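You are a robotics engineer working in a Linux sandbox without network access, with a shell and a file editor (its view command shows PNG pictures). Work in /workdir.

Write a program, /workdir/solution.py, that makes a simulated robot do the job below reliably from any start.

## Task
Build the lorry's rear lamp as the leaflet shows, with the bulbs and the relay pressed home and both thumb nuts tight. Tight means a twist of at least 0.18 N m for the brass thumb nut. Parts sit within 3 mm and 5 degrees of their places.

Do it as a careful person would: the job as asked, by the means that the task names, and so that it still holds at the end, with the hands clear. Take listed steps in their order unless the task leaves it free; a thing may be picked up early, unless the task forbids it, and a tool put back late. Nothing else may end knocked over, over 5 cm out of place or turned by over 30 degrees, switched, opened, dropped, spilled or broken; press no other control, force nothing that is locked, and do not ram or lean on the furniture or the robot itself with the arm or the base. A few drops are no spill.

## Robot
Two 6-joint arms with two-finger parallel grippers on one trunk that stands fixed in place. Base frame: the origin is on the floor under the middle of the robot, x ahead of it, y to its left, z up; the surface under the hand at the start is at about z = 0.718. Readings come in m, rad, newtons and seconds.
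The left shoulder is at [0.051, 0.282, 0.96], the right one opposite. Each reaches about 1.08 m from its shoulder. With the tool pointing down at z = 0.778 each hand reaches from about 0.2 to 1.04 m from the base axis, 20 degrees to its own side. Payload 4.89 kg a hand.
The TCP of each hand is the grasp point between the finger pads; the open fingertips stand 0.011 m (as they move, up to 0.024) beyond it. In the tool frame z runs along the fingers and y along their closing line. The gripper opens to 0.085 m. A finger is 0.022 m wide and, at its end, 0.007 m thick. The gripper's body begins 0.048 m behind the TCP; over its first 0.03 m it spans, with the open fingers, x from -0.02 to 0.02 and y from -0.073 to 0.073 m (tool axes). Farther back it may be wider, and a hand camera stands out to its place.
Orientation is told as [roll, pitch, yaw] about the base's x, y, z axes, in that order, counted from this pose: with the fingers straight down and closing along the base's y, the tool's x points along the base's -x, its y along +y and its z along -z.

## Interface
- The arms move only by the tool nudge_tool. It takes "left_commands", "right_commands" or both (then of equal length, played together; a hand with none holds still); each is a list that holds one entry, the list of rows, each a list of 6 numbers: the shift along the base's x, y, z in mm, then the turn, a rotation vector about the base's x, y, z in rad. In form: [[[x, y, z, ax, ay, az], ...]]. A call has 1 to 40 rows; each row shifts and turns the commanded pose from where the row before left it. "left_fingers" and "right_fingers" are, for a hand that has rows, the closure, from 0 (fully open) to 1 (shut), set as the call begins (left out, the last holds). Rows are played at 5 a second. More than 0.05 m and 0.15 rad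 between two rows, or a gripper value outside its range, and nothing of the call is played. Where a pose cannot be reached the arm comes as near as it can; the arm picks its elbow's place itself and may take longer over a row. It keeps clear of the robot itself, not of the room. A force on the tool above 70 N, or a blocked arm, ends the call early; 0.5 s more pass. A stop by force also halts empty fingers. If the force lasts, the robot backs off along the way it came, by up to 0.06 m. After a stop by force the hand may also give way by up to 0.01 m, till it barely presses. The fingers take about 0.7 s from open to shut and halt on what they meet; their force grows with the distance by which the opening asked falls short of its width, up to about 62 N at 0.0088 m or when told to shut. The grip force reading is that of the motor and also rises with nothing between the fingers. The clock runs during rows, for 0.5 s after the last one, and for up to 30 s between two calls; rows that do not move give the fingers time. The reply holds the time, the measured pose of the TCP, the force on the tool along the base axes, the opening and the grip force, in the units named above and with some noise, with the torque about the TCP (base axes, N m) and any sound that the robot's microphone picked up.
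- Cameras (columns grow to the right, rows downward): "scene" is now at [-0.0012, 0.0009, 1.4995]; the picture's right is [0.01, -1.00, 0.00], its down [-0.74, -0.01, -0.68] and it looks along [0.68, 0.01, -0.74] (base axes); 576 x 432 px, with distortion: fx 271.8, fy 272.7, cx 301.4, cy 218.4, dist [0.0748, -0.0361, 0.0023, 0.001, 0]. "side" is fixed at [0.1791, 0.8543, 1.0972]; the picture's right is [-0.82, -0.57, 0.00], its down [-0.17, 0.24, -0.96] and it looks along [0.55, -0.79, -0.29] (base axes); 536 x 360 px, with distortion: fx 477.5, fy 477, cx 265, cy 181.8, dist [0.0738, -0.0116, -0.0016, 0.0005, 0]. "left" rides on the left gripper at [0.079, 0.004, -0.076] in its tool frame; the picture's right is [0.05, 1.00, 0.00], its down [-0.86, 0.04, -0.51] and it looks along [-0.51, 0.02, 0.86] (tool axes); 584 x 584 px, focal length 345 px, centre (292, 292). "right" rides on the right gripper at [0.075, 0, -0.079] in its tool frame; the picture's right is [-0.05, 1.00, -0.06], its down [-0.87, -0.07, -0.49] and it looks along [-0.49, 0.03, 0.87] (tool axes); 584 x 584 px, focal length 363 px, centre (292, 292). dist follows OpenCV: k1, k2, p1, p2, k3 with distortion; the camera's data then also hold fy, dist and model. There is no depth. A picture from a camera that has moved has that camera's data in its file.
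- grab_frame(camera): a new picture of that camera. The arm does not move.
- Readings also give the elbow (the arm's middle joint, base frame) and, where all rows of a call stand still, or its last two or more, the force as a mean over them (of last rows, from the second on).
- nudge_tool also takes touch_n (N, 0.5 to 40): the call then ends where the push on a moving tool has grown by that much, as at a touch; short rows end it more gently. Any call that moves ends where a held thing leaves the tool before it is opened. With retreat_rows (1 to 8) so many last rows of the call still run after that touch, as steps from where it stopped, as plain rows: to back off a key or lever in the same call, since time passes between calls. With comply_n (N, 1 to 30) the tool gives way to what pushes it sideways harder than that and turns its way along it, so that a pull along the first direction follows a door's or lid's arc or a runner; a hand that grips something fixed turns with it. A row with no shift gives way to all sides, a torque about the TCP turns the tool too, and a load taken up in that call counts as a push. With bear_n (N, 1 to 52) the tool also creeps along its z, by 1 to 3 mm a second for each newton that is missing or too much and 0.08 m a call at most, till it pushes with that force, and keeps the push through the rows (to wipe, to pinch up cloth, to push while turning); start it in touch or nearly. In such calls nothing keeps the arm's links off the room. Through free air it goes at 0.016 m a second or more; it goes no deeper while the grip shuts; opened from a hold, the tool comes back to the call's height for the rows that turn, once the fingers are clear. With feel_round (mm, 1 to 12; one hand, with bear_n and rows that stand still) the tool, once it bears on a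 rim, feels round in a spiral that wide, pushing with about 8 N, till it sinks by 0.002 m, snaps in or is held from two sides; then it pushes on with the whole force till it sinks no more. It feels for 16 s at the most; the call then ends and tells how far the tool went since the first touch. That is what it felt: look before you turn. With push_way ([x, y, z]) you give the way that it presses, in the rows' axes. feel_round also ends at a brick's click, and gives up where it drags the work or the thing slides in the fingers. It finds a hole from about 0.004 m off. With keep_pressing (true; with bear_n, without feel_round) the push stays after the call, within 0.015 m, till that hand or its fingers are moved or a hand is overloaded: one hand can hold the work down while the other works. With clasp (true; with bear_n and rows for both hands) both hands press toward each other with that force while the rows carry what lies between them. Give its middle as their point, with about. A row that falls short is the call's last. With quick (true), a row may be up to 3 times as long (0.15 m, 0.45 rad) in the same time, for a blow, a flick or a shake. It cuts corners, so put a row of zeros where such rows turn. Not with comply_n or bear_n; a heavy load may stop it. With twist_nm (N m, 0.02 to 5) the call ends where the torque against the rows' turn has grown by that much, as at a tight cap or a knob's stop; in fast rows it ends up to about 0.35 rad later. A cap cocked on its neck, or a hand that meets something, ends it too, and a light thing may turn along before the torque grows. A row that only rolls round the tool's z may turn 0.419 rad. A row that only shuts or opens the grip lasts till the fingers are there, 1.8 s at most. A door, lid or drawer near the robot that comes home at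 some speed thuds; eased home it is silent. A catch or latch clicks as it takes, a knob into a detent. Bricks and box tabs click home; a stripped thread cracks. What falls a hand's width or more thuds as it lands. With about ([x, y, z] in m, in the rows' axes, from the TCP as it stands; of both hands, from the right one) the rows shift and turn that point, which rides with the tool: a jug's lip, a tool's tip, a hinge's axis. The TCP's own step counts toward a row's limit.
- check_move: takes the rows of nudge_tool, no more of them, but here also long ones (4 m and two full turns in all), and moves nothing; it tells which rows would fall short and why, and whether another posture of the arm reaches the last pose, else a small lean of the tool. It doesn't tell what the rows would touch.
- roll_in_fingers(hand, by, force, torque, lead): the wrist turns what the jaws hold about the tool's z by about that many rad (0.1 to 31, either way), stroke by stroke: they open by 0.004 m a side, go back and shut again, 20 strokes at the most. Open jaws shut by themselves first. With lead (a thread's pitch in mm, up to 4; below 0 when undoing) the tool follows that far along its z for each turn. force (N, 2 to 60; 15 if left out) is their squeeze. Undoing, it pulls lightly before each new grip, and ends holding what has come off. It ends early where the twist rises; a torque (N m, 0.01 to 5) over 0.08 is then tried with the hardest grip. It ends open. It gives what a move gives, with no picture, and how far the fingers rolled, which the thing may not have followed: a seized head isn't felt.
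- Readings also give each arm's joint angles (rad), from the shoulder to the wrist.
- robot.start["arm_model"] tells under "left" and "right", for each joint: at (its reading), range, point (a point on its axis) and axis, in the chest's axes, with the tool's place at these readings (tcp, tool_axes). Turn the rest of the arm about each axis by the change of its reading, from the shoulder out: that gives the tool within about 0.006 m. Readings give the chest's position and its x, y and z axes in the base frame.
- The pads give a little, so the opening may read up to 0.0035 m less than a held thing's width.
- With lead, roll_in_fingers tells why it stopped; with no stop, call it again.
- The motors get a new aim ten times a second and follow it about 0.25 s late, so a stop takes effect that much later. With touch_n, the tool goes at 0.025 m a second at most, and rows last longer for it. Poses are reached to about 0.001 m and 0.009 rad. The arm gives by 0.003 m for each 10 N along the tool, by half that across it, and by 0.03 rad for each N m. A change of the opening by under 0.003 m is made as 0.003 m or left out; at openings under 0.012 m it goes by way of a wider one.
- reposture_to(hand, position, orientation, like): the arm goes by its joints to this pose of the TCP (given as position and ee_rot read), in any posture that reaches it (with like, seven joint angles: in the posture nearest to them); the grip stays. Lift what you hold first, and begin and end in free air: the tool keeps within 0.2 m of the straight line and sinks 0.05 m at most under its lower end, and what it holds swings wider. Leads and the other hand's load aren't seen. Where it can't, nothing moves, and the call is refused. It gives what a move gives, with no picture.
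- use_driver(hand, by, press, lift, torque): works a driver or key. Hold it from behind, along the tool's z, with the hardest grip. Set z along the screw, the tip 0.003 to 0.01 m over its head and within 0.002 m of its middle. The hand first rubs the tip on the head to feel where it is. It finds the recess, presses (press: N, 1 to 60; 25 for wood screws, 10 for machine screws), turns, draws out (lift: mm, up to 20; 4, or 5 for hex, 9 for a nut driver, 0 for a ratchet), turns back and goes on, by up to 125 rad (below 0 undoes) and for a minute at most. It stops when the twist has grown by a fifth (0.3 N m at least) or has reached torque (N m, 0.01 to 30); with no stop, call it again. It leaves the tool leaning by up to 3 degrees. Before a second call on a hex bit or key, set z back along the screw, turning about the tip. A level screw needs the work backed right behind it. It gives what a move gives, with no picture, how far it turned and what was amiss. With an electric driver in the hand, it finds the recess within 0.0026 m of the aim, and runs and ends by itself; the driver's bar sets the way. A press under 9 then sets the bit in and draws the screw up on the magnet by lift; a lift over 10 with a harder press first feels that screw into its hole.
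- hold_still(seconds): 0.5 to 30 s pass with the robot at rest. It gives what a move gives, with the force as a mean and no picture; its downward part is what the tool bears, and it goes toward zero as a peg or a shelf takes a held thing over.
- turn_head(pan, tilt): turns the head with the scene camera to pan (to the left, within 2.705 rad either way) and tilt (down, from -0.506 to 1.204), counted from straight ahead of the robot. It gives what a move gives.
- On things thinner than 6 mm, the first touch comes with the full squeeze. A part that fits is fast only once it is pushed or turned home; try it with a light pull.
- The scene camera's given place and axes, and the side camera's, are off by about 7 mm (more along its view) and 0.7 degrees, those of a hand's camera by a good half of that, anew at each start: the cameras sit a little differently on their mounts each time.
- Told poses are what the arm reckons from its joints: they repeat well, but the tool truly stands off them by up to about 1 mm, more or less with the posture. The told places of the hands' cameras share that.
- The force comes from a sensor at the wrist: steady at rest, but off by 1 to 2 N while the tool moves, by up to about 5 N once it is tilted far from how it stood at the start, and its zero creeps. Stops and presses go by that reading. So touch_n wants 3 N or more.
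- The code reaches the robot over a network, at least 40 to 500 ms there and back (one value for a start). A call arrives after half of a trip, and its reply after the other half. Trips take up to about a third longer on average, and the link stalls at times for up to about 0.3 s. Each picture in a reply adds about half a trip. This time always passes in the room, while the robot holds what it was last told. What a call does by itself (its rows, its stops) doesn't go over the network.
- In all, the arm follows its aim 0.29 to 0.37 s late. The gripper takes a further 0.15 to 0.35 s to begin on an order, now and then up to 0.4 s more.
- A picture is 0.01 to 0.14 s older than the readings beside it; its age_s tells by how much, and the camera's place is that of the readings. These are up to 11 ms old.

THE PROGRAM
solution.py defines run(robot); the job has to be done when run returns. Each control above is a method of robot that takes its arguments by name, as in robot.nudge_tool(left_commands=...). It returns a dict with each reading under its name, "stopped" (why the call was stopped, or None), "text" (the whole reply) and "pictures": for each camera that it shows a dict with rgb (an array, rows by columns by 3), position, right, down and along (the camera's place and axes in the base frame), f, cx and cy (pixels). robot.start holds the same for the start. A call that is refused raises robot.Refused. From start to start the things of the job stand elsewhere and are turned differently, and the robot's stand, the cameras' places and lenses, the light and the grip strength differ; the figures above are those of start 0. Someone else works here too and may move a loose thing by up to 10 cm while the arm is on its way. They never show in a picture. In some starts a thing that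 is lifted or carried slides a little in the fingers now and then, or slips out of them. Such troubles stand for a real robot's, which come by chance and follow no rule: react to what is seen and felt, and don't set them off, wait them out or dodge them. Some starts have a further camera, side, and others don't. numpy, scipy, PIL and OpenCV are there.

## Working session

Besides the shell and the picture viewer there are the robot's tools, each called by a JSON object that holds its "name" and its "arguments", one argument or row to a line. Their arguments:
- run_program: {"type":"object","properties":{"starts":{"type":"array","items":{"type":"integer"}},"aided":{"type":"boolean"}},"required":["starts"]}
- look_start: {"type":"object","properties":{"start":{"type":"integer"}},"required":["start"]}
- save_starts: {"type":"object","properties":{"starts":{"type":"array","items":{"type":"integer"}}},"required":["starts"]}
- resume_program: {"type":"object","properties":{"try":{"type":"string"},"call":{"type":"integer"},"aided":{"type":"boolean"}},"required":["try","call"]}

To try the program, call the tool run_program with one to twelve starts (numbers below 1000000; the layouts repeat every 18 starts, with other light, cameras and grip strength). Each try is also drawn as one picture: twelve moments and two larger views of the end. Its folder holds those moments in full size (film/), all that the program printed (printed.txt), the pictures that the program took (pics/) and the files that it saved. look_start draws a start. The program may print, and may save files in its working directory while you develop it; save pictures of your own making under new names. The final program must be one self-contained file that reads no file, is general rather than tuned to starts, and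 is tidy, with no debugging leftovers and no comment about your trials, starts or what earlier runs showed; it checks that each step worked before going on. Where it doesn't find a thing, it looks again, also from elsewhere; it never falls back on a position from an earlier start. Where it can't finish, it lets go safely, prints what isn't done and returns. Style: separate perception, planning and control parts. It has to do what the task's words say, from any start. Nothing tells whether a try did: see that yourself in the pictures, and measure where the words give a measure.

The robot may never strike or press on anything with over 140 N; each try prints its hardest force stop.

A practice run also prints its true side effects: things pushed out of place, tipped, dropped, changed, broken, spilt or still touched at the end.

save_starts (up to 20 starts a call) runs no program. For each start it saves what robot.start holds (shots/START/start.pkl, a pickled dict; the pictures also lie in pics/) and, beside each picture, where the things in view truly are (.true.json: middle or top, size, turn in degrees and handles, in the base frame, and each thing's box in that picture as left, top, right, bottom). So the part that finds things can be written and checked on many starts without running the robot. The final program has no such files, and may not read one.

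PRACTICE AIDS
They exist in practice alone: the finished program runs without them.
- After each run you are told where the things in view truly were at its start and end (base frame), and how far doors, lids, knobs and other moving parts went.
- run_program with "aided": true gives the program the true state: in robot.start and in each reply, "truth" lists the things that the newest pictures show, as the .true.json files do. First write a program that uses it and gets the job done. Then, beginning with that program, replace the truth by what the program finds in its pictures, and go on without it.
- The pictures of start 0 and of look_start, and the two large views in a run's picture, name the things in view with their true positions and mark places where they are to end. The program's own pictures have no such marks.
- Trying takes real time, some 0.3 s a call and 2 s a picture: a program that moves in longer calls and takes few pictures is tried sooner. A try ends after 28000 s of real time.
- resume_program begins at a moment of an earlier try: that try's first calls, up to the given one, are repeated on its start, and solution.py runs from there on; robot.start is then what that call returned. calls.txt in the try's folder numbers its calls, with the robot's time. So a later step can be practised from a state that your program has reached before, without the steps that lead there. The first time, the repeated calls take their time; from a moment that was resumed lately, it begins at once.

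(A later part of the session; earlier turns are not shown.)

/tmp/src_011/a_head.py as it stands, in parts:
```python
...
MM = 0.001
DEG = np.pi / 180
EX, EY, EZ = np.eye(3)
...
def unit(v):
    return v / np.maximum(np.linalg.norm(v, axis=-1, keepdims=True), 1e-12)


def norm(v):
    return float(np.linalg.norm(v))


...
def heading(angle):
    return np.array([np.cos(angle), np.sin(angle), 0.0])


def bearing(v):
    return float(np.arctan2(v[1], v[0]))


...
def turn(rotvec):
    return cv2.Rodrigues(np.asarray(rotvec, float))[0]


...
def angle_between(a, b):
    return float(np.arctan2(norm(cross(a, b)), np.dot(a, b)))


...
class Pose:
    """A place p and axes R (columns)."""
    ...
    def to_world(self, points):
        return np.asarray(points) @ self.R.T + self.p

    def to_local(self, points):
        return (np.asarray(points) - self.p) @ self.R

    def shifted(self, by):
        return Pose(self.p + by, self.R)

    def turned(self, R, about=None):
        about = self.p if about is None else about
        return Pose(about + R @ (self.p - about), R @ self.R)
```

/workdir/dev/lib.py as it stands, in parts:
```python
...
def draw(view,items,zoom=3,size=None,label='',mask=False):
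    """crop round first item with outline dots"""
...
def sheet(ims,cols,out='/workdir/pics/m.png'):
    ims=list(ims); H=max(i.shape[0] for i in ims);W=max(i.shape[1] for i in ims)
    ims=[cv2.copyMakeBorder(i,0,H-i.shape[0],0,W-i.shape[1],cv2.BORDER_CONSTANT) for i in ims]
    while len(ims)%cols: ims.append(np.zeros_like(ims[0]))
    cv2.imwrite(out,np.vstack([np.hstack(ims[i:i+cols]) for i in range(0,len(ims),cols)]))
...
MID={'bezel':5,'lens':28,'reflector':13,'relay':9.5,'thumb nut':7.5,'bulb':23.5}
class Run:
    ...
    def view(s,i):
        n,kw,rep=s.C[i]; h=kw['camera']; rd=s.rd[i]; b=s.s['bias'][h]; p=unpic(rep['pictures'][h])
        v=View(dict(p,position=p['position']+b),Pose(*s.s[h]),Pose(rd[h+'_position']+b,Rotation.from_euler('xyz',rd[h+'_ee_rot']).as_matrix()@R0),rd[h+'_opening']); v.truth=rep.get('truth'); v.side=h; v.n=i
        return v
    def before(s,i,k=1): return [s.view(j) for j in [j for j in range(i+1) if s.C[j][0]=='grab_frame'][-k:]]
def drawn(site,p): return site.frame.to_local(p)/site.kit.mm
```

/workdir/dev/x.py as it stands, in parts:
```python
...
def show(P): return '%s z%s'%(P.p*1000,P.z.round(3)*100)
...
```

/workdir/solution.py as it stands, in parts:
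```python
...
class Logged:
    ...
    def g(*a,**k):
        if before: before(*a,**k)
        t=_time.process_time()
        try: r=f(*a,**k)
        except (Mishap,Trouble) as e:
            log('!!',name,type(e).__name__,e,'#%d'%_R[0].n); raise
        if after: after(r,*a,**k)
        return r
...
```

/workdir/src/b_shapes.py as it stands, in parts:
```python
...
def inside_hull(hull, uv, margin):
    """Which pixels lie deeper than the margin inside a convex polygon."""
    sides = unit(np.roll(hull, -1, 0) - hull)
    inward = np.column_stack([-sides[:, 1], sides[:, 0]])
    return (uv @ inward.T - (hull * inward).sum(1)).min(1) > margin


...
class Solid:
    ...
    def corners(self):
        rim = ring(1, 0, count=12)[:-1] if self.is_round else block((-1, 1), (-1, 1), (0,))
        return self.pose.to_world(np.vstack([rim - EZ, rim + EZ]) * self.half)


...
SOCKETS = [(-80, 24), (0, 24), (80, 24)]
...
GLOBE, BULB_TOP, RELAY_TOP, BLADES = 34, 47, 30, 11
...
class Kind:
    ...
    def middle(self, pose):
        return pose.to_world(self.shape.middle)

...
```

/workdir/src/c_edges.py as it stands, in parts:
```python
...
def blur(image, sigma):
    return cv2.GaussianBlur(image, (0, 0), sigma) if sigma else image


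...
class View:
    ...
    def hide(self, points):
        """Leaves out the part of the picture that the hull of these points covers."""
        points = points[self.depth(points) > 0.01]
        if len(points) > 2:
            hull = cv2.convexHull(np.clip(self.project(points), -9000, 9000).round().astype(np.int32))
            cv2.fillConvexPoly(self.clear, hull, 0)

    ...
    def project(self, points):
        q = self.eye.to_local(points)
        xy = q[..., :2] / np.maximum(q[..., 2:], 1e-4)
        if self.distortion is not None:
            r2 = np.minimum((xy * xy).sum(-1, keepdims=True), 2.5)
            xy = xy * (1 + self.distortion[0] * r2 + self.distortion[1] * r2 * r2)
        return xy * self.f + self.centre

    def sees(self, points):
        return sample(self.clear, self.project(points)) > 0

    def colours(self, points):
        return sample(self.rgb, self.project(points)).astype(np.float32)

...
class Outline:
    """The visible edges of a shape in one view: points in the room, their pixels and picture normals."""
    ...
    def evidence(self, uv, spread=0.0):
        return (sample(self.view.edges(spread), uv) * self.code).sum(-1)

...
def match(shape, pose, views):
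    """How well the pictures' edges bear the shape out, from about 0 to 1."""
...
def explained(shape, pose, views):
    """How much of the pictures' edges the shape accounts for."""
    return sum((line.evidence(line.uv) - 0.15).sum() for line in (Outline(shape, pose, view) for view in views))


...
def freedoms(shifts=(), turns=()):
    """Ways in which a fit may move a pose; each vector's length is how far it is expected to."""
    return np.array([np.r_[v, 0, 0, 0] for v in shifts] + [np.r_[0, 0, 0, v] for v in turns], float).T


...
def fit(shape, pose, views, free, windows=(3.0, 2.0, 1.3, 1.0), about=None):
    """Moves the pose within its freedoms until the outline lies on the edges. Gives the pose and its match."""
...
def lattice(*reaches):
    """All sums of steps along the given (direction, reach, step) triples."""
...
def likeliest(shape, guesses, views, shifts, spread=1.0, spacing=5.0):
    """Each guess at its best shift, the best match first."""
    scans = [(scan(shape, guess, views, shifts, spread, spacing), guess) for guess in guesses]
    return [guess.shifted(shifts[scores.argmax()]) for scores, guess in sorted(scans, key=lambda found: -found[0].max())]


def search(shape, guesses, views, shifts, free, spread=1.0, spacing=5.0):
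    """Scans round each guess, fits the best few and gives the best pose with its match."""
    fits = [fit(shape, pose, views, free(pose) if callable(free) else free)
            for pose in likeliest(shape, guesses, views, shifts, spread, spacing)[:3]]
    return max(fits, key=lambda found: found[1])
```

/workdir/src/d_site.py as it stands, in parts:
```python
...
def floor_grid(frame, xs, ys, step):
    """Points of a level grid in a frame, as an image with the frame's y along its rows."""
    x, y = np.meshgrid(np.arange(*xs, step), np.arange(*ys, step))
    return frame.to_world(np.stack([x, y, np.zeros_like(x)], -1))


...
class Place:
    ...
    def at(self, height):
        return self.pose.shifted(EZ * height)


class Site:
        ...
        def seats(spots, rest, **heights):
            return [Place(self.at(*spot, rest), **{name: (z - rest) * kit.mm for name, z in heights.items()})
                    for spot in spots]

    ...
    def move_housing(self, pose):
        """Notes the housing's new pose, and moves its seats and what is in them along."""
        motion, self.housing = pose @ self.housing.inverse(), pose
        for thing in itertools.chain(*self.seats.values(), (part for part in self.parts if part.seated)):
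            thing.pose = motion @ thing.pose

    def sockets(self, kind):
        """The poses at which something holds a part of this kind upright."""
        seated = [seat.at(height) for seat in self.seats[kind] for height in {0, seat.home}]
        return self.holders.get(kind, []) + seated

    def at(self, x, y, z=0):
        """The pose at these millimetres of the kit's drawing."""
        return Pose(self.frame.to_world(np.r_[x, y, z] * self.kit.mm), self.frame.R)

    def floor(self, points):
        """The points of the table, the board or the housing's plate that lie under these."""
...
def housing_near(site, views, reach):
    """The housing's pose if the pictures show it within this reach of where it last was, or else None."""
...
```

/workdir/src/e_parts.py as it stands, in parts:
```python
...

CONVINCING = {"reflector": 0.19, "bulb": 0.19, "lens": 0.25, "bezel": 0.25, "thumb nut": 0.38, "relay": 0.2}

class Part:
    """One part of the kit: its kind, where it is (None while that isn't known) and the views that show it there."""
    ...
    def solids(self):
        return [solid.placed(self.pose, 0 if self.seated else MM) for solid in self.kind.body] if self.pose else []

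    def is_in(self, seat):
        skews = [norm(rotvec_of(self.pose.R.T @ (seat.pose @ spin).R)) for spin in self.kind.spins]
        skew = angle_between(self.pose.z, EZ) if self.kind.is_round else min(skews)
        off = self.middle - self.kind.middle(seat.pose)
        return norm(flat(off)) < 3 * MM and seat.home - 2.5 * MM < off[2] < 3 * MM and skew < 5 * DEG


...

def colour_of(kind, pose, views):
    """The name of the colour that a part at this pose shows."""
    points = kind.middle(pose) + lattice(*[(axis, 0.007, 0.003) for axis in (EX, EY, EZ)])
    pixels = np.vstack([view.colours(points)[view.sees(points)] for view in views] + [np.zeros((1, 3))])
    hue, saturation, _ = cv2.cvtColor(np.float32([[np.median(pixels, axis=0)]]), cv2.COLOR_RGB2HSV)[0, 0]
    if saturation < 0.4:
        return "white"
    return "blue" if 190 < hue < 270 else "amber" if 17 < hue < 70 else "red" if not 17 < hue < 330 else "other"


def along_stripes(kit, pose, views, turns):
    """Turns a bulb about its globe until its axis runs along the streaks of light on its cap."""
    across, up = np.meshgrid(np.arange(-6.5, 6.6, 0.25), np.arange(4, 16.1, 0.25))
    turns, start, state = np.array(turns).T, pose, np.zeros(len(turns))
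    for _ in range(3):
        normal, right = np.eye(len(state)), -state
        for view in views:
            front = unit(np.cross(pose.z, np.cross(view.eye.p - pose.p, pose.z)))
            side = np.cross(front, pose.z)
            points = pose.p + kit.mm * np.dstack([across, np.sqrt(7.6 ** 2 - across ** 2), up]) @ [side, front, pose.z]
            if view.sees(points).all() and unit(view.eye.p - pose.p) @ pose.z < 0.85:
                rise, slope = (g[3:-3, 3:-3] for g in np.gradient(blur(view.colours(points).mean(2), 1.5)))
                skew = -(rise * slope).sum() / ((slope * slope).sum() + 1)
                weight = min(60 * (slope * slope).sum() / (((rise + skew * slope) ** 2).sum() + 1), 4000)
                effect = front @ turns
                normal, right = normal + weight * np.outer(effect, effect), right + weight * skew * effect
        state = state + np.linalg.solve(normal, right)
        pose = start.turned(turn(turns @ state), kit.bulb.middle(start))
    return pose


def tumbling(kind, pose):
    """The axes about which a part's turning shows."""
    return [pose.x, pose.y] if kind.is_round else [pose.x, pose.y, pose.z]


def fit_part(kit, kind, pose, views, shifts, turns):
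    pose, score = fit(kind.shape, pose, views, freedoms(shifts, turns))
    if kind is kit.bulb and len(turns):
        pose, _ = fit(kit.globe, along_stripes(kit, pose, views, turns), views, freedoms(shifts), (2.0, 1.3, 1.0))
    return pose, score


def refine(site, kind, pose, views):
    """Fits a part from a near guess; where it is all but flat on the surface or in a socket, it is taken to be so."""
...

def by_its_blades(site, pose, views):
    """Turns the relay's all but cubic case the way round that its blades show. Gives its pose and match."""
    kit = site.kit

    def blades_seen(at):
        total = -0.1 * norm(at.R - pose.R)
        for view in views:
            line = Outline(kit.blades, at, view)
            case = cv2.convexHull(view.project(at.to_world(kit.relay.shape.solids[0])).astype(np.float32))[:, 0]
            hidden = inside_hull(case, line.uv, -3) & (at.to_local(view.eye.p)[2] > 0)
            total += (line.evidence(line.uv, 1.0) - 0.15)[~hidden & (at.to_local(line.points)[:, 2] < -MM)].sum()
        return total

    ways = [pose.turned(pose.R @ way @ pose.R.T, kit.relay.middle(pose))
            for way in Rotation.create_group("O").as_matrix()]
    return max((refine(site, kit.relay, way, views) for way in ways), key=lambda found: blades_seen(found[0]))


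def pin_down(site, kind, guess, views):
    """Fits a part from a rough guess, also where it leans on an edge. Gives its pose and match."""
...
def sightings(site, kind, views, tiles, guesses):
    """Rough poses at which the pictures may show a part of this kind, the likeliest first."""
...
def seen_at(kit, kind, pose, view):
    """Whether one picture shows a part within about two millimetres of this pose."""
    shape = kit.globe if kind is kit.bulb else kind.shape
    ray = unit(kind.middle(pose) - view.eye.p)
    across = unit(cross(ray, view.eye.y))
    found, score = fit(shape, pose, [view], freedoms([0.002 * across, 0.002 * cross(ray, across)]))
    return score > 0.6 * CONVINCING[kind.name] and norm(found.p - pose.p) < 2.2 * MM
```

View /workdir/pics/m.png

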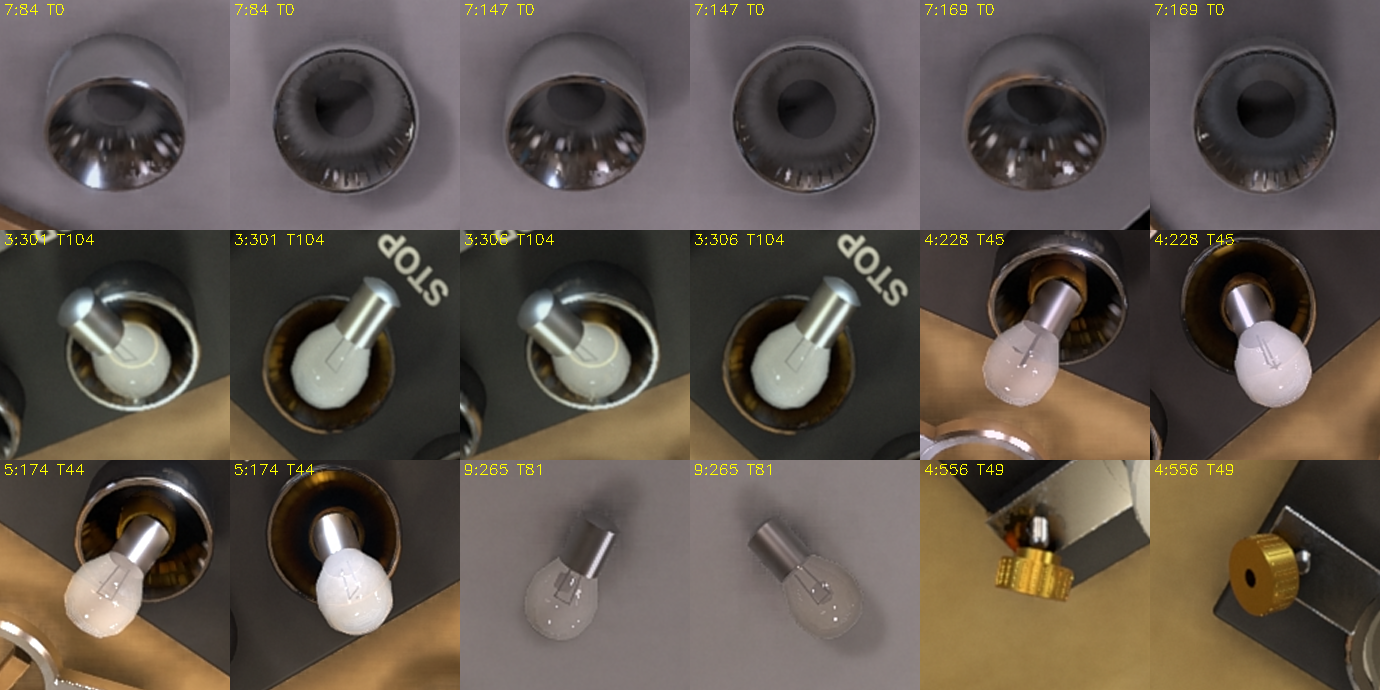

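```bash
cd /workdir; cat > dev/ed.py <<'E'
def sub(f,a,b):
    f='/workdir/'+f; s=open(f).read(); assert s.count(a)==1,(f,a,s.count(a)); open(f,'w').write(s.replace(a,b))
def between(f,a,z,b):
    f='/workdir/'+f; s=open(f).read(); assert s.count(a)==1,(f,a,s.count(a)); i=s.index(a); j=s.index(z,i+1) if z else len(s); open(f,'w').write(s[:i]+b+s[j:])
E
python3 - <<'E'
exec(open('/workdir/dev/ed.py').read())
f='src/e_parts.py'
between(f,'def pin_down(','def sightings(','''def pin_down(site, kind, guess, views):
    """Fits a part from a rough guess, also where it leans on an edge. Gives its pose and match."""
    about, starts = kind.middle(guess), [guess]
    leans = [heading(angle) * 14 * DEG for angle in np.arange(8) * np.pi / 4]
    if kind is site.kit.bulb:
        leans = [EZ * yaw * DEG for yaw in range(20, 360, 20)]
    elif kind is site.kit.bezel:
        leans = lattice((EZ, 2.5 * DEG, 1.2 * DEG), (guess.y, 10 * DEG, 3.2 * DEG))
        starts = [guess.shifted(guess.x * x * site.kit.mm) for x, _ in SOCKETS]
    guesses = starts + [start.turned(turn(lean), about) for start in starts for lean in leans]
    ray = unit(views[0].eye.p - about)
    shifts = lattice((EX, 4.6 * MM, 1.5 * MM), (EY, 4.6 * MM, 1.5 * MM), (ray, 0.0121, 0.003))
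    pose, _ = search(kind.shape, guesses, views, shifts,
                     lambda at: freedoms(0.004 * np.eye(3), [0.15 * axis for axis in tumbling(kind, at)]))
    return refine(site, kind, pose, views)


def any_way_up(site, kind, near, views):
    """The likeliest fits of a part that lies somehow within a few centimetres of this point."""
    turns = [turn(EZ * yaw) @ turn(EY * tilt) for tilt in np.arange(0, 181, 20) * DEG
             for yaw in np.linspace(0, 2 * np.pi, 1 + round(15 * np.sin(tilt)), endpoint=False)]
    shifts = lattice((EX, 0.025, 0.003), (EY, 0.025, 0.003), (unit(views[0].eye.p - near), 0.021, 0.005))
    guesses = likeliest(kind.shape, [Pose(near - R @ kind.shape.middle, R) for R in turns], views, shifts, 2.0, 7.0)
    end_for_end = guesses[0] @ Pose(EZ * kind.height, turn(EX * np.pi))
    return [refine(site, kind, guess, views) for guess in guesses[:8] + [end_for_end]]


def examine(site, part, views):
    """A part's pose as close views show it, or None if they don't show it near where it was thought to be."""
    kind = part.kind

    def merit(found):
        points = found[0].to_world(kind.points)
        is_sunk = (points - site.floor(points))[:, 2].min() < -6 * MM
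        is_other = any(other.seated and other.kind is kind and norm(other.middle - kind.middle(found[0])) < 0.012
                       for other in site.parts)
        as_expected = found[0].z @ part.pose.z > 0.85
        return 0 if is_sunk or is_other else explained(kind.shape, found[0], views) * (1.25 if as_expected else 1)

    fits = [pin_down(site, kind, part.pose, views)]
    if kind is not site.kit.bezel:
        fits += [found for found in any_way_up(site, kind, part.middle, views) if merit(found) > 1.2 * merit(fits[0])]
    pose, score = max(fits, key=merit)
    if kind is site.kit.relay and all(norm(pose.p - socket.p) > 6 * MM for socket in site.sockets(kind)):
        pose, score = by_its_blades(site, pose, views)
    is_there = score > CONVINCING[kind.name] and merit((pose, score)) > 0
    return pose if is_there and part.colour in (None, colour_of(kind, pose, views)) else None


''')
E
cat > dev/v2.py <<'E'
exec(open('/workdir/dev/lib.py').read())
import time,collections
ST=collections.defaultdict(list)
for s in sys.argv[2:]:
    R=Run(sys.argv[1]+'_start'+s); site=R.site; kit=R.kit; seen=set()
    for what,n,k in R.K:
        if what!='examine': continue
        kind=R.kind(k['kind']); g=Pose(*k['guess']); V=R.before(n,2)[::-1]
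        ts=[t for t in V[0].truth if kind.name in t['name']] or [dict(centre=[0,0,0],tilt=-1)]
        t=min(ts,key=lambda t:norm(kind.middle(g)-t['centre']))
        key=(tuple(t['centre']),tuple(g.p.round(2)))
        if key in seen: continue
        seen.add(key)
        err=lambda P:norm(P.to_world([0,0,MID[kind.name]*kit.mm])-t['centre'])*1000
        part=Part(kind,'blue' if kind is kit.relay else None); part.pose=g; P=examine(site,part,V)
        if P is None:
            if err(g)<30: print(s,n,kind.name,'T%d'%t['tilt'],'MISSED guess e%.0f'%err(g))
            continue
        x=explained(kind.shape,P,V); m=match(kind.shape,P,V); tl=angle_between(P.z,EZ)/DEG
        if err(P)>2.5 or abs(tl-t['tilt'])>5: print(s,n,kind.name,'T%d'%t['tilt'],'WRONG e%.0f t%d s%.2f x%d'%(err(P),tl,m,x),flush=True)
        else: ST[kind.name].append((round(x),round(m,2)))
for k,v in ST.items(): print(k,len(v),sorted(v)[:8])
E
(python3 dev/v2.py 011 0 1 2 3 4 5 8 > /tmp/a.txt &  python3 dev/v2.py 011 6 7 9 10 11 > /tmp/b.txt; wait); cat /tmp/a.txt /tmp/b.txt
```

```text
1 253 bulb T68 WRONG e166 t17 s0.20 x16
1 263 bulb T68 WRONG e169 t11 s0.27 x32
1 301 bulb T68 WRONG e159 t11 s0.28 x32
3 301 bulb T104 MISSED guess e12
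3 306 bulb T104 WRONG e20 t20 s0.22 x26
4 556 thumb nut T49 MISSED guess e10
5 184 bulb T80 WRONG e76 t11 s0.17 x19
5 194 bulb T80 WRONG e42 t25 s0.22 x27
8 642 relay T59 WRONG e1 t77 s0.35 x51
8 652 relay T59 WRONG e7 t30 s0.49 x90
reflector 22 [(113, 0.27), (129, 0.33), (130, 0.33), (134, 0.4), (135, 0.34), (142, 0.31), (144, 0.38), (146, 0.38)]
bulb 28 [(25, 0.2), (51, 0.3), (52, 0.32), (57, 0.3), (59, 0.3), (59, 0.31), (59, 0.34), (62, 0.33)]
lens 9 [(242, 0.51), (297, 0.59), (300, 0.51), (307, 0.56), (311, 0.56), (319, 0.59), (320, 0.58), (329, 0.62)]
bezel 6 [(300, 0.27), (316, 0.31), (335, 0.29), (521, 0.42), (607, 0.45), (660, 0.44)]
thumb nut 6 [(118, 0.45), (125, 0.48), (128, 0.51), (129, 0.52), (138, 0.57), (152, 0.59)]
relay 17 [(95, 0.58), (101, 0.52), (102, 0.52), (108, 0.6), (110, 0.62), (115, 0.57), (119, 0.68), (121, 0.69)]
6 232 bulb T81 MISSED guess e30
7 235 bulb T81 WRONG e108 t39 s0.20 x27
7 352 bulb T172 WRONG e51 t38 s0.17 x18
7 377 bulb T172 WRONG e3 t161 s0.21 x28
7 387 bulb T172 WRONG e14 t90 s0.18 x28
7 400 bulb T172 WRONG e13 t95 s0.18 x23
9 265 bulb T81 MISSED guess e9
10 665 relay T60 MISSED guess e20
10 675 relay T60 MISSED guess e9
reflector 17 [(77, 0.34), (119, 0.31), (120, 0.31), (122, 0.37), (135, 0.37), (147, 0.34), (149, 0.37), (152, 0.37)]
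bulb 23 [(38, 0.29), (44, 0.28), (47, 0.27), (50, 0.27), (50, 0.32), (56, 0.31), (57, 0.29), (58, 0.28)]
lens 12 [(266, 0.61), (278, 0.54), (279, 0.56), (281, 0.59), (282, 0.52), (288, 0.58), (299, 0.59), (303, 0.58)]
bezel 8 [(280, 0.3), (295, 0.29), (300, 0.3), (305, 0.29), (477, 0.41), (520, 0.42), (533, 0.4), (548, 0.4)]
thumb nut 8 [(114, 0.5), (115, 0.54), (119, 0.46), (123, 0.56), (123, 0.67), (124, 0.58), (134, 0.53), (143, 0.6)]
relay 26 [(87, 0.47), (88, 0.47), (100, 0.59), (100, 0.64), (106, 0.59), (106, 0.59), (106, 0.68), (107, 0.59)]
```

```bash
cd /workdir; python3 - <<'E'
exec(open('/workdir/dev/ed.py').read())
f='src/e_parts.py'
between(f,'def any_way_up(','def sightings(','''def any_way_up(site, kind, near, views):
    """The likeliest fits of a part that lies somehow within a few centimetres of this point."""
    turns = [turn(EZ * yaw) @ turn(EY * tilt) for tilt in np.arange(0, 181, 20) * DEG
             for yaw in np.linspace(0, 2 * np.pi, 1 + round(15 * np.sin(tilt)), endpoint=False)]
    shifts = lattice((EX, 0.025, 0.003), (EY, 0.025, 0.003), (unit(views[0].eye.p - near), 0.021, 0.005))
    guesses = likeliest(kind.shape, [Pose(near - R @ kind.shape.middle, R) for R in turns], views, shifts, 2.0, 7.0)
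    guesses = [fit(kind.shape, guess, views, loose(kind, guess), (4.0, 2.5, 1.5))[0] for guess in guesses]
    guesses.sort(key=lambda guess: -explained(kind.shape, guess, views))
    end_for_end = guesses[0] @ Pose(EZ * kind.height, turn(EX * np.pi))
    return [refine(site, kind, guess, views) for guess in guesses[:6] + [end_for_end]]


def examine(site, part, views):
    """A part's pose as close views show it, or None if they don't show it near where it was thought to be.

    A pose that is unlike the last one, or in which the part can't rest by itself, needs more evidence.
    """
    kind = part.kind

    def merit(found):
        as_expected = found[0].z @ part.pose.z > 0.85
        return is_possible(site, kind, found[0]) * explained(kind.shape, found[0], views) * (1.25 if as_expected else 1)

    fits = [pin_down(site, kind, part.pose, views)]
    if kind is not site.kit.bezel:
        fits += [found for found in any_way_up(site, kind, part.middle, views) if merit(found) > 1.2 * merit(fits[0])]
    pose, score = max(fits, key=merit)
    if kind is site.kit.relay and all(norm(pose.p - socket.p) > 6 * MM for socket in site.sockets(kind)):
        pose, score = by_its_blades(site, pose, views)
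    rests = np.isclose(angle_between(pose.z, EZ) / DEG, (0, *kind.tilts), atol=4).any()
    is_there = score > CONVINCING[kind.name] and merit((pose, score)) > (0 if rests else 42)
    return pose if is_there and part.colour in (None, colour_of(kind, pose, views)) else None


''')
sub(f,'''    pose, _ = search(kind.shape, guesses, views, shifts,
                     lambda at: freedoms(0.004 * np.eye(3), [0.15 * axis for axis in tumbling(kind, at)]))
''','''    pose, _ = search(kind.shape, guesses, views, shifts, functools.partial(loose, kind))
''')
sub(f,'''def fit_part(''','''def loose(kind, pose):
    return freedoms(0.004 * np.eye(3), [0.15 * axis for axis in tumbling(kind, pose)])


def is_possible(site, kind, pose):
    """Whether a part at this pose is neither sunk into the bench nor one of those that are fitted already."""
    points = pose.to_world(kind.points[kind.points[:, 2] > -MM])
    twins = [other for other in site.parts if other.seated and other.kind is kind]
    return ((points - site.floor(points))[:, 2].min() > -6 * MM
            and all(norm(twin.middle - kind.middle(pose)) > 0.012 for twin in twins))


def fit_part(''')
between(f,'    def blades_seen(at):','        for view in views:','''    def merit(at):
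        tips = at.to_world(kit.relay.points)
        sunk = max(0, (site.floor(tips) - tips)[:, 2].max() / MM - 3)
        total = 0.5 * explained(kit.relay.shape, at, views) - 5 * sunk - 0.1 * norm(at.R - pose.R)
''')
sub(f,'key=lambda found: blades_seen(found[0]))','key=lambda found: merit(found[0]))')
E
(python3 dev/v2.py 011 0 1 2 3 4 5 8 > /tmp/a.txt &  python3 dev/v2.py 011 6 7 9 10 11 > /tmp/b.txt; wait); cat /tmp/a.txt /tmp/b.txt | cut -c1-110
```

```text
3 306 bulb T104 MISSED guess e17
4 556 thumb nut T49 MISSED guess e10
8 642 relay T59 MISSED guess e17
8 652 relay T59 MISSED guess e8
reflector 22 [(113, 0.27), (129, 0.33), (130, 0.33), (134, 0.4), (135, 0.34), (142, 0.31), (144, 0.38), (146, 
bulb 29 [(25, 0.2), (51, 0.3), (52, 0.32), (57, 0.3), (59, 0.34), (60, 0.3), (62, 0.33), (64, 0.29)]
lens 9 [(242, 0.51), (297, 0.59), (300, 0.51), (307, 0.56), (311, 0.56), (319, 0.59), (320, 0.58), (329, 0.62)
bezel 6 [(300, 0.27), (316, 0.31), (335, 0.29), (521, 0.42), (607, 0.45), (660, 0.44)]
thumb nut 6 [(118, 0.45), (125, 0.48), (128, 0.51), (129, 0.52), (138, 0.57), (152, 0.59)]
relay 17 [(95, 0.58), (101, 0.52), (102, 0.52), (108, 0.6), (110, 0.62), (115, 0.57), (119, 0.68), (121, 0.69)
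6 737 relay T0 WRONG e9 t179 s0.81 x121
7 368 bulb T172 MISSED guess e14
7 377 bulb T172 MISSED guess e16
7 387 bulb T172 MISSED guess e17
7 400 bulb T172 MISSED guess e14
9 265 bulb T81 MISSED guess e9
10 665 relay T60 MISSED guess e20
10 675 relay T60 MISSED guess e9
reflector 17 [(77, 0.34), (119, 0.31), (120, 0.31), (122, 0.37), (135, 0.37), (147, 0.34), (149, 0.37), (152, 
bulb 23 [(38, 0.29), (41, 0.29), (44, 0.28), (50, 0.27), (50, 0.32), (56, 0.31), (57, 0.29), (58, 0.28)]
lens 12 [(266, 0.61), (278, 0.54), (279, 0.56), (281, 0.59), (282, 0.52), (288, 0.58), (299, 0.59), (303, 0.58
bezel 8 [(280, 0.3), (295, 0.29), (300, 0.3), (305, 0.29), (477, 0.41), (520, 0.42), (533, 0.4), (548, 0.4)]
thumb nut 8 [(114, 0.5), (115, 0.54), (119, 0.46), (123, 0.56), (123, 0.67), (124, 0.58), (134, 0.53), (143, 0
relay 25 [(87, 0.47), (88, 0.47), (100, 0.59), (100, 0.64), (106, 0.59), (106, 0.59), (107, 0.59), (107, 0.7)]
```

```bash
cd /workdir; cat > dev/v4.py <<'E'
exec(open('/workdir/dev/lib.py').read())
ims=[];RS={}
for a in sys.argv[2:]:
    s,n=a.split(':'); n=int(n); R=RS.get(s) or Run(sys.argv[1]+'_start'+s); RS={s:R}; k=[k for k in R.K if k[0]=='examine' and k[1]==n][0][2]; kind=R.kind(k['kind']); G=Pose(*k['guess']); g=kind.middle(G); site=R.site
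    V=R.before(n,2)[::-1]; ts=[t for t in V[0].truth or [] if kind.name in t['name']]
    t=min(ts,key=lambda t:norm(g-t['centre'])) if ts else dict(centre=g,tilt=-1)
    F=[pin_down(site,kind,G,V)]+any_way_up(site,kind,g,V)
    print(a,'T',t['tilt'],drawn(site,np.array(t['centre'])),' | '.join('e%.0f t%d s%.2f x%d %s'%(norm(P.to_world([0,0,MID[kind.name]*R.kit.mm])-t['centre'])*1000,round(angle_between(P.z,EZ)/DEG),sc,explained(kind.shape,P,V),'' if is_possible(site,kind,P) else 'NO') for P,sc in F[:5]))
    P=max(F,key=lambda f:explained(kind.shape,f[0],V))[0]
    ims+=[draw(v,[(kind.shape,P)],size=230,label=a) for v in V]
sheet(ims,6)
E
python3 dev/v4.py 011 3:306 4:556 8:652 6:737 7:368 9:265
```

```text
3:306 T 104 [ 0.35 13.57 31.36] e19 t7 s0.23 x35 NO | e12 t37 s0.20 x11  | e19 t18 s0.24 x32  | e11 t0 s0.14 x13  | e17 t75 s0.12 x-9 
4:556 T 49 [155.7   26.85  26.71] e9 t9 s0.02 x-29  | e1 t43 s0.30 x55  | e1 t43 s0.30 x56  | e4 t137 s0.24 x47  | e5 t126 s0.18 x30 
8:652 T 59 [ 42.93 -55.51   9.13] e10 t121 s0.61 x113 NO | e1 t59 s0.61 x113 NO | e10 t121 s0.61 x113 NO | e10 t121 s0.61 x113 NO | e1 t59 s0.61 x113 NO
6:737 T 0 [  55.16 -210.51   -3.44] e1 t0 s0.68 x105  | e1 t0 s0.68 x105  | e9 t180 s0.81 x121  | e7 t84 s0.62 x104  | e7 t96 s0.62 x104 
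7:368 T 172 [-29.81 -22.37  22.95] e14 t90 s0.22 x19  | e6 t154 s0.42 x17  | e4 t163 s0.42 x27  | e19 t10 s0.25 x44 NO | e19 t15 s0.25 x45 NO
9:265 T 81 [  62.43 -205.27  -13.87] e13 t2 s-0.03 x-17 NO | e1 t80 s0.19 x23  | e1 t80 s0.17 x23  | e1 t80 s0.20 x23  | e15 t177 s0.15 x6 
```

View /workdir/pics/m.png

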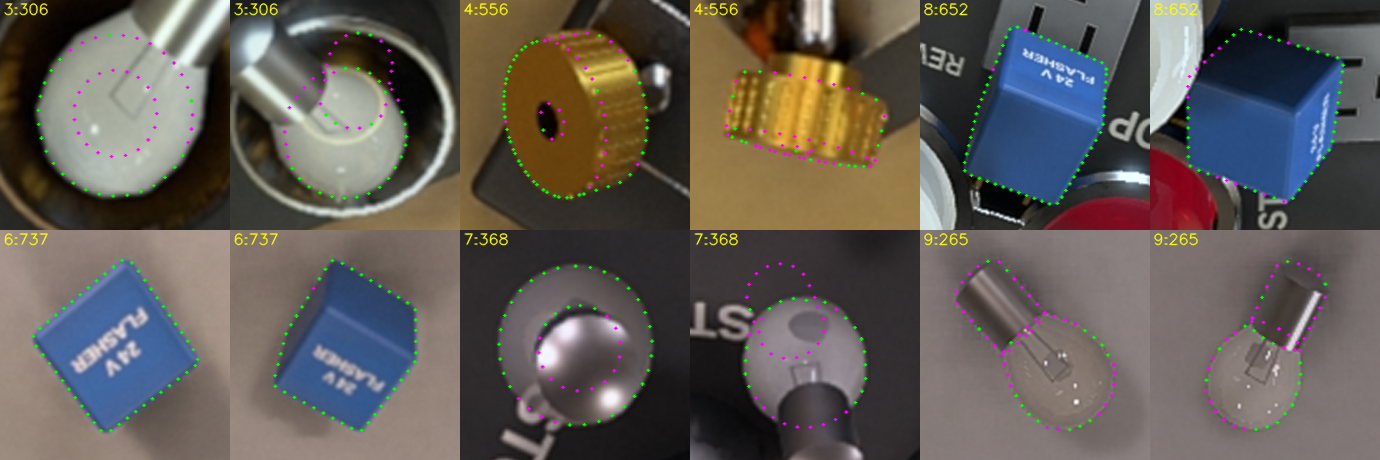

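```bash
cd /workdir; cat > dev/v5.py <<'E'
exec(open('/workdir/dev/lib.py').read())
ims=[]
for s in ('9','11','6'):
    R=Run('011_start'+s); kit=R.kit
    ks=[(n,k) for w,n,k in R.K if w=='examine' and k['kind']=='relay' and k['pose'] and k['pose'][1][2,2]>.99][:1]
    for n,k in ks:
        P=Pose(*k['pose'])
        for v in R.before(n,2):
            g=floor_grid(P@Pose(EZ*RELAY_TOP*kit.mm),(-15*kit.mm,15*kit.mm),(-15*kit.mm,15*kit.mm),kit.mm/7)
            im=v.colours(g).astype(np.uint8)[::-1,:,::-1].copy()
            for t in range(0,211,35): im[t:t+1,::4]=(0,255,255); im[::4,t:t+1]=(0,255,255)
            ims.append(im)
sheet(ims,6)
E
python3 dev/v5.py
```

```text
(no output)
```

View /workdir/pics/m.png

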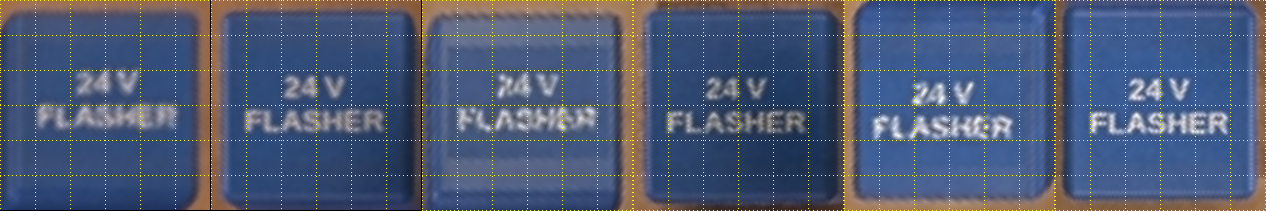

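```bash
cd /workdir; python3 - <<'E'
exec(open('/workdir/dev/ed.py').read())
f='src/e_parts.py'
between(f,'def by_its_blades(','def pin_down(','''def blades_seen(kit, pose, view):
    """The evidence for the relay's blades, as far as its case doesn't hide them."""
    line = Outline(kit.blades, pose, view)
    case = cv2.convexHull(view.project(pose.to_world(kit.relay.shape.solids[0])).astype(np.float32))[:, 0]
    hidden = inside_hull(case, line.uv, -3) & (pose.to_local(view.eye.p)[2] > 0)
    return (line.evidence(line.uv, 1.0) - 0.15)[~hidden & (pose.to_local(line.points)[:, 2] < -MM)].sum()


def label_seen(kit, pose, view):
    """The evidence for the short and the long line of print on the relay's top."""
    top = floor_grid(Pose(EZ * RELAY_TOP), (-12, 12.1), (-8, 8.1), 0.5)
    x, y, points = top[..., 0], top[..., 1], pose.to_world(top * kit.mm)
    if unit(view.eye.p - points[0, 0]) @ pose.z < 0.35 or not view.sees(points).all():
        return 0.0
    lines = np.float32((np.abs(np.abs(y) - 2.5) < 1.6) & (np.abs(x) < np.where(y > 0, 4.5, 10)))
    likeness = cv2.matchTemplate(blur(view.colours(points)[..., 0], 1.5), blur(lines, 1.5)[3:-3, 3:-3], cv2.TM_CCOEFF_NORMED)
    return 100 * (max(likeness.max(), 0.4) - 0.6)


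def right_way_round(site, pose, views):
    """Turns the relay's all but cubic case the way that its blades and label show. Gives its pose and match."""
    kit = site.kit

    def merit(at):
        points = at.to_world(kit.relay.points)
        sunk = max(0, (site.floor(points) - points)[:, 2].max() / MM - 3)
        return sum(blades_seen(kit, at, view) + label_seen(kit, at, view) for view in views) - 5 * sunk - norm(at.R - pose.R)

    ways = [pose.turned(pose.R @ way @ pose.R.T, kit.relay.middle(pose))
            for way in Rotation.create_group("O").as_matrix()]
    return max((refine(site, kit.relay, way, views) for way in ways), key=lambda found: merit(found[0]))


''')
sub(f,'''    if kind is site.kit.relay and all(norm(pose.p - socket.p) > 6 * MM for socket in site.sockets(kind)):
        pose, score = by_its_blades(site, pose, views)''','''    if kind is site.kit.relay:
        pose, score = right_way_round(site, pose, views)''')
sub(f,'unit(view.eye.p - pose.p) @ pose.z < 0.85','abs(unit(view.eye.p - pose.p) @ pose.z) < 0.8')
sub(f,'"bulb": 0.19','"bulb": 0.16'); sub(f,'"thumb nut": 0.38','"thumb nut": 0.3'); sub(f,'(0 if rests else 42)','(18 if rests else 42)')
E
cat > dev/v6.py <<'E'
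exec(open('/workdir/dev/lib.py').read())
for s in ('9','6','10'):
    R=Run('011_start'+s); kit=R.kit
    for n,k in [(n,k) for w,n,k in R.K if w=='examine' and k['kind']=='relay' and k['pose']][::2]:
        P=Pose(*k['pose']); V=R.before(n,2)
        ways=[P.turned(P.R @ way @ P.R.T, kit.relay.middle(P)) for way in Rotation.create_group("O").as_matrix()]
        sc=sorted([(round(sum(blades_seen(kit,w,v) for v in V)),round(sum(label_seen(kit,w,v) for v in V)),'*'*int(norm(w.R-P.R)<.1)) for w in ways],key=lambda a:-a[0]-a[1])
        print(s,n,'t%d'%round(angle_between(P.z,EZ)/DEG),sc[:3])
E
python3 dev/v6.py; (python3 dev/v2.py 011 0 1 2 3 4 5 8 > /tmp/a.txt &  python3 dev/v2.py 011 6 7 9 10 11 > /tmp/b.txt; wait); cat /tmp/a.txt /tmp/b.txt | cut -c1-70
```

```text
9 483 t90 [(14, 33, '*'), (-10, 0, ''), (7, -18, '')]
9 522 t0 [(0, 70, '*'), (-10, 0, ''), (-12, 0, '')]
6 524 t90 [(18, 31, '*'), (9, -11, ''), (-13, 0, '')]
6 589 t0 [(0, 72, '*'), (-8, 0, ''), (-8, 0, '')]
6 664 t0 [(0, 72, '*'), (-7, 0, ''), (-8, 0, '')]
6 737 t0 [(0, 72, '*'), (-7, 0, ''), (-9, 0, '')]
6 821 t0 [(0, 72, '*'), (-8, 0, ''), (-8, 0, '')]
10 477 t90 [(21, 0, '*'), (3, 0, ''), (-1, 0, '')]
10 529 t90 [(45, 0, '*'), (16, 0, ''), (10, 0, '')]
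10 598 t1 [(0, 66, '*'), (-11, 0, ''), (-11, 0, '')]
10 675 t33 [(-3, 33, ''), (-15, 0, ''), (-15, 0, '')]
10 736 t79 [(6, 0, '*'), (-4, 0, ''), (-5, 0, '')]
10 824 t0 [(0, 70, ''), (-9, 0, ''), (-10, 0, '')]
10 882 t0 [(0, 70, ''), (-8, 0, ''), (-10, 0, '')]
3 306 bulb T104 MISSED guess e17
4 556 thumb nut T49 WRONG e1 t43 s0.30 x56
8 642 relay T59 MISSED guess e17
8 652 relay T59 MISSED guess e8
reflector 22 [(113, 0.27), (129, 0.33), (130, 0.33), (134, 0.4), (135,
bulb 29 [(25, 0.2), (51, 0.3), (52, 0.32), (57, 0.3), (59, 0.34), (60,
lens 9 [(242, 0.51), (297, 0.59), (300, 0.51), (307, 0.56), (311, 0.56
bezel 6 [(300, 0.27), (316, 0.31), (335, 0.29), (521, 0.42), (607, 0.4
thumb nut 6 [(118, 0.45), (125, 0.48), (128, 0.51), (129, 0.52), (138,
relay 17 [(95, 0.58), (101, 0.52), (102, 0.52), (108, 0.6), (110, 0.62
7 387 bulb T172 MISSED guess e17
10 665 relay T60 MISSED guess e20
10 675 relay T60 MISSED guess e9
reflector 17 [(77, 0.34), (119, 0.31), (120, 0.31), (122, 0.37), (135,
bulb 27 [(24, 0.19), (38, 0.29), (41, 0.29), (44, 0.28), (44, 0.3), (5
lens 12 [(266, 0.61), (278, 0.54), (279, 0.56), (281, 0.59), (282, 0.5
bezel 8 [(280, 0.3), (295, 0.29), (300, 0.3), (305, 0.29), (477, 0.41)
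thumb nut 8 [(114, 0.5), (115, 0.54), (119, 0.46), (123, 0.56), (123, 
relay 26 [(87, 0.47), (88, 0.47), (100, 0.59), (100, 0.64), (106, 0.59
```

```bash
cd /workdir; python3 - <<'E'
exec(open('/workdir/dev/ed.py').read())
f='src/e_parts.py'
sub(f,'''def colour_of(''','''def mask_lenses(site, part, view):
    """Leaves the fitted lenses out of a view, as far as they stand taller than this part."""
    top = part.pose.to_world(part.kind.points)[:, 2].max()
    for lens in site.parts:
        if lens.seated and lens.kind is site.kit.lens and top < lens.pose.p[2] + lens.kind.height:
            view.hide(np.maximum(lens.solids()[-1].corners(), (-np.inf, -np.inf, top)))
    return view


def colour_of(''')
E
cat > dev/v7.py <<'E'
exec(open('/workdir/dev/lib.py').read())
for s,a,e in ((4,443,447),(6,444,448),(8,352,356),(9,398,402)):
    R=Run('011_start%d'%s); site=R.site; kit=R.kit; V=R.before(e,2)[::-1]; H=housing_near(site,V,0.006); 
    print(s,'housing',drawn(site,H.p),'%.2f'%((bearing(H.x)-bearing(site.frame.x))/DEG),[drawn(site,h.p) if h else None for h in (housing_near(site,[v],.006) for v in V)],[round(match(kit.housing,H,[v]),2) for v in V]); site.move_housing(H)
    for p,seat in zip(site.parts[1:4],site.seats[kit.lens]): p.pose=seat.pose; p.seated=True
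    b=site.parts[0]; b.pose=site.seats[kit.bezel][0].pose; v=R.view(a)
    print('  ',match(kit.bezel.shape,b.pose,[v]),end=' '); mask_lenses(site,b,v); print(match(kit.bezel.shape,b.pose,[v]),seen_at(kit,kit.bezel,b.pose,v),end=' | ')
    for v in V: mask_lenses(site,b,v)
    b.pose=examine(site,b,V); print(drawn(site,b.pose.p),match(kit.bezel.shape,b.pose,V),b.is_in(site.seats[kit.bezel][0]))
E
python3 dev/v7.py
```

```text
4 housing [ 0.39 -1.97  0.  ] -0.29 [array([ 0.41, -1.87,  0.  ]), array([ 0.5 , -2.06,  0.  ])] [0.48, 0.33]
   0.03695433586835861 0.1438930779695511 True | [ 1.46 22.07  4.  ] 0.394978449665412 True
6 housing [-0.29 -0.37  0.  ] 0.23 [array([-0.26, -0.3 ,  0.  ]), array([-0.34, -0.47,  0.  ])] [0.52, 0.4]
   0.09001421183347702 0.2918156683444977 True | [-1.01 23.71  4.  ] 0.3974286684092104 True
8 housing [0.8  0.94 0.  ] -0.71 [array([0.78, 1.  , 0.  ]), array([0.79, 0.88, 0.  ])] [0.5, 0.38]
   0.06731802970170975 0.18473432958126068 True | [ 1.68 25.15  4.  ] 0.4154503875049847 True
9 housing [ 0.03 -0.04  0.  ] -0.02 [array([-0.02,  0.02,  0.  ]), array([ 0.08, -0.12,  0.  ])] [0.53, 0.38]
   0.08794617652893066 0.26651880145072937 True | [ 0.61 23.89  4.  ] 0.3950323085563545 True
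```

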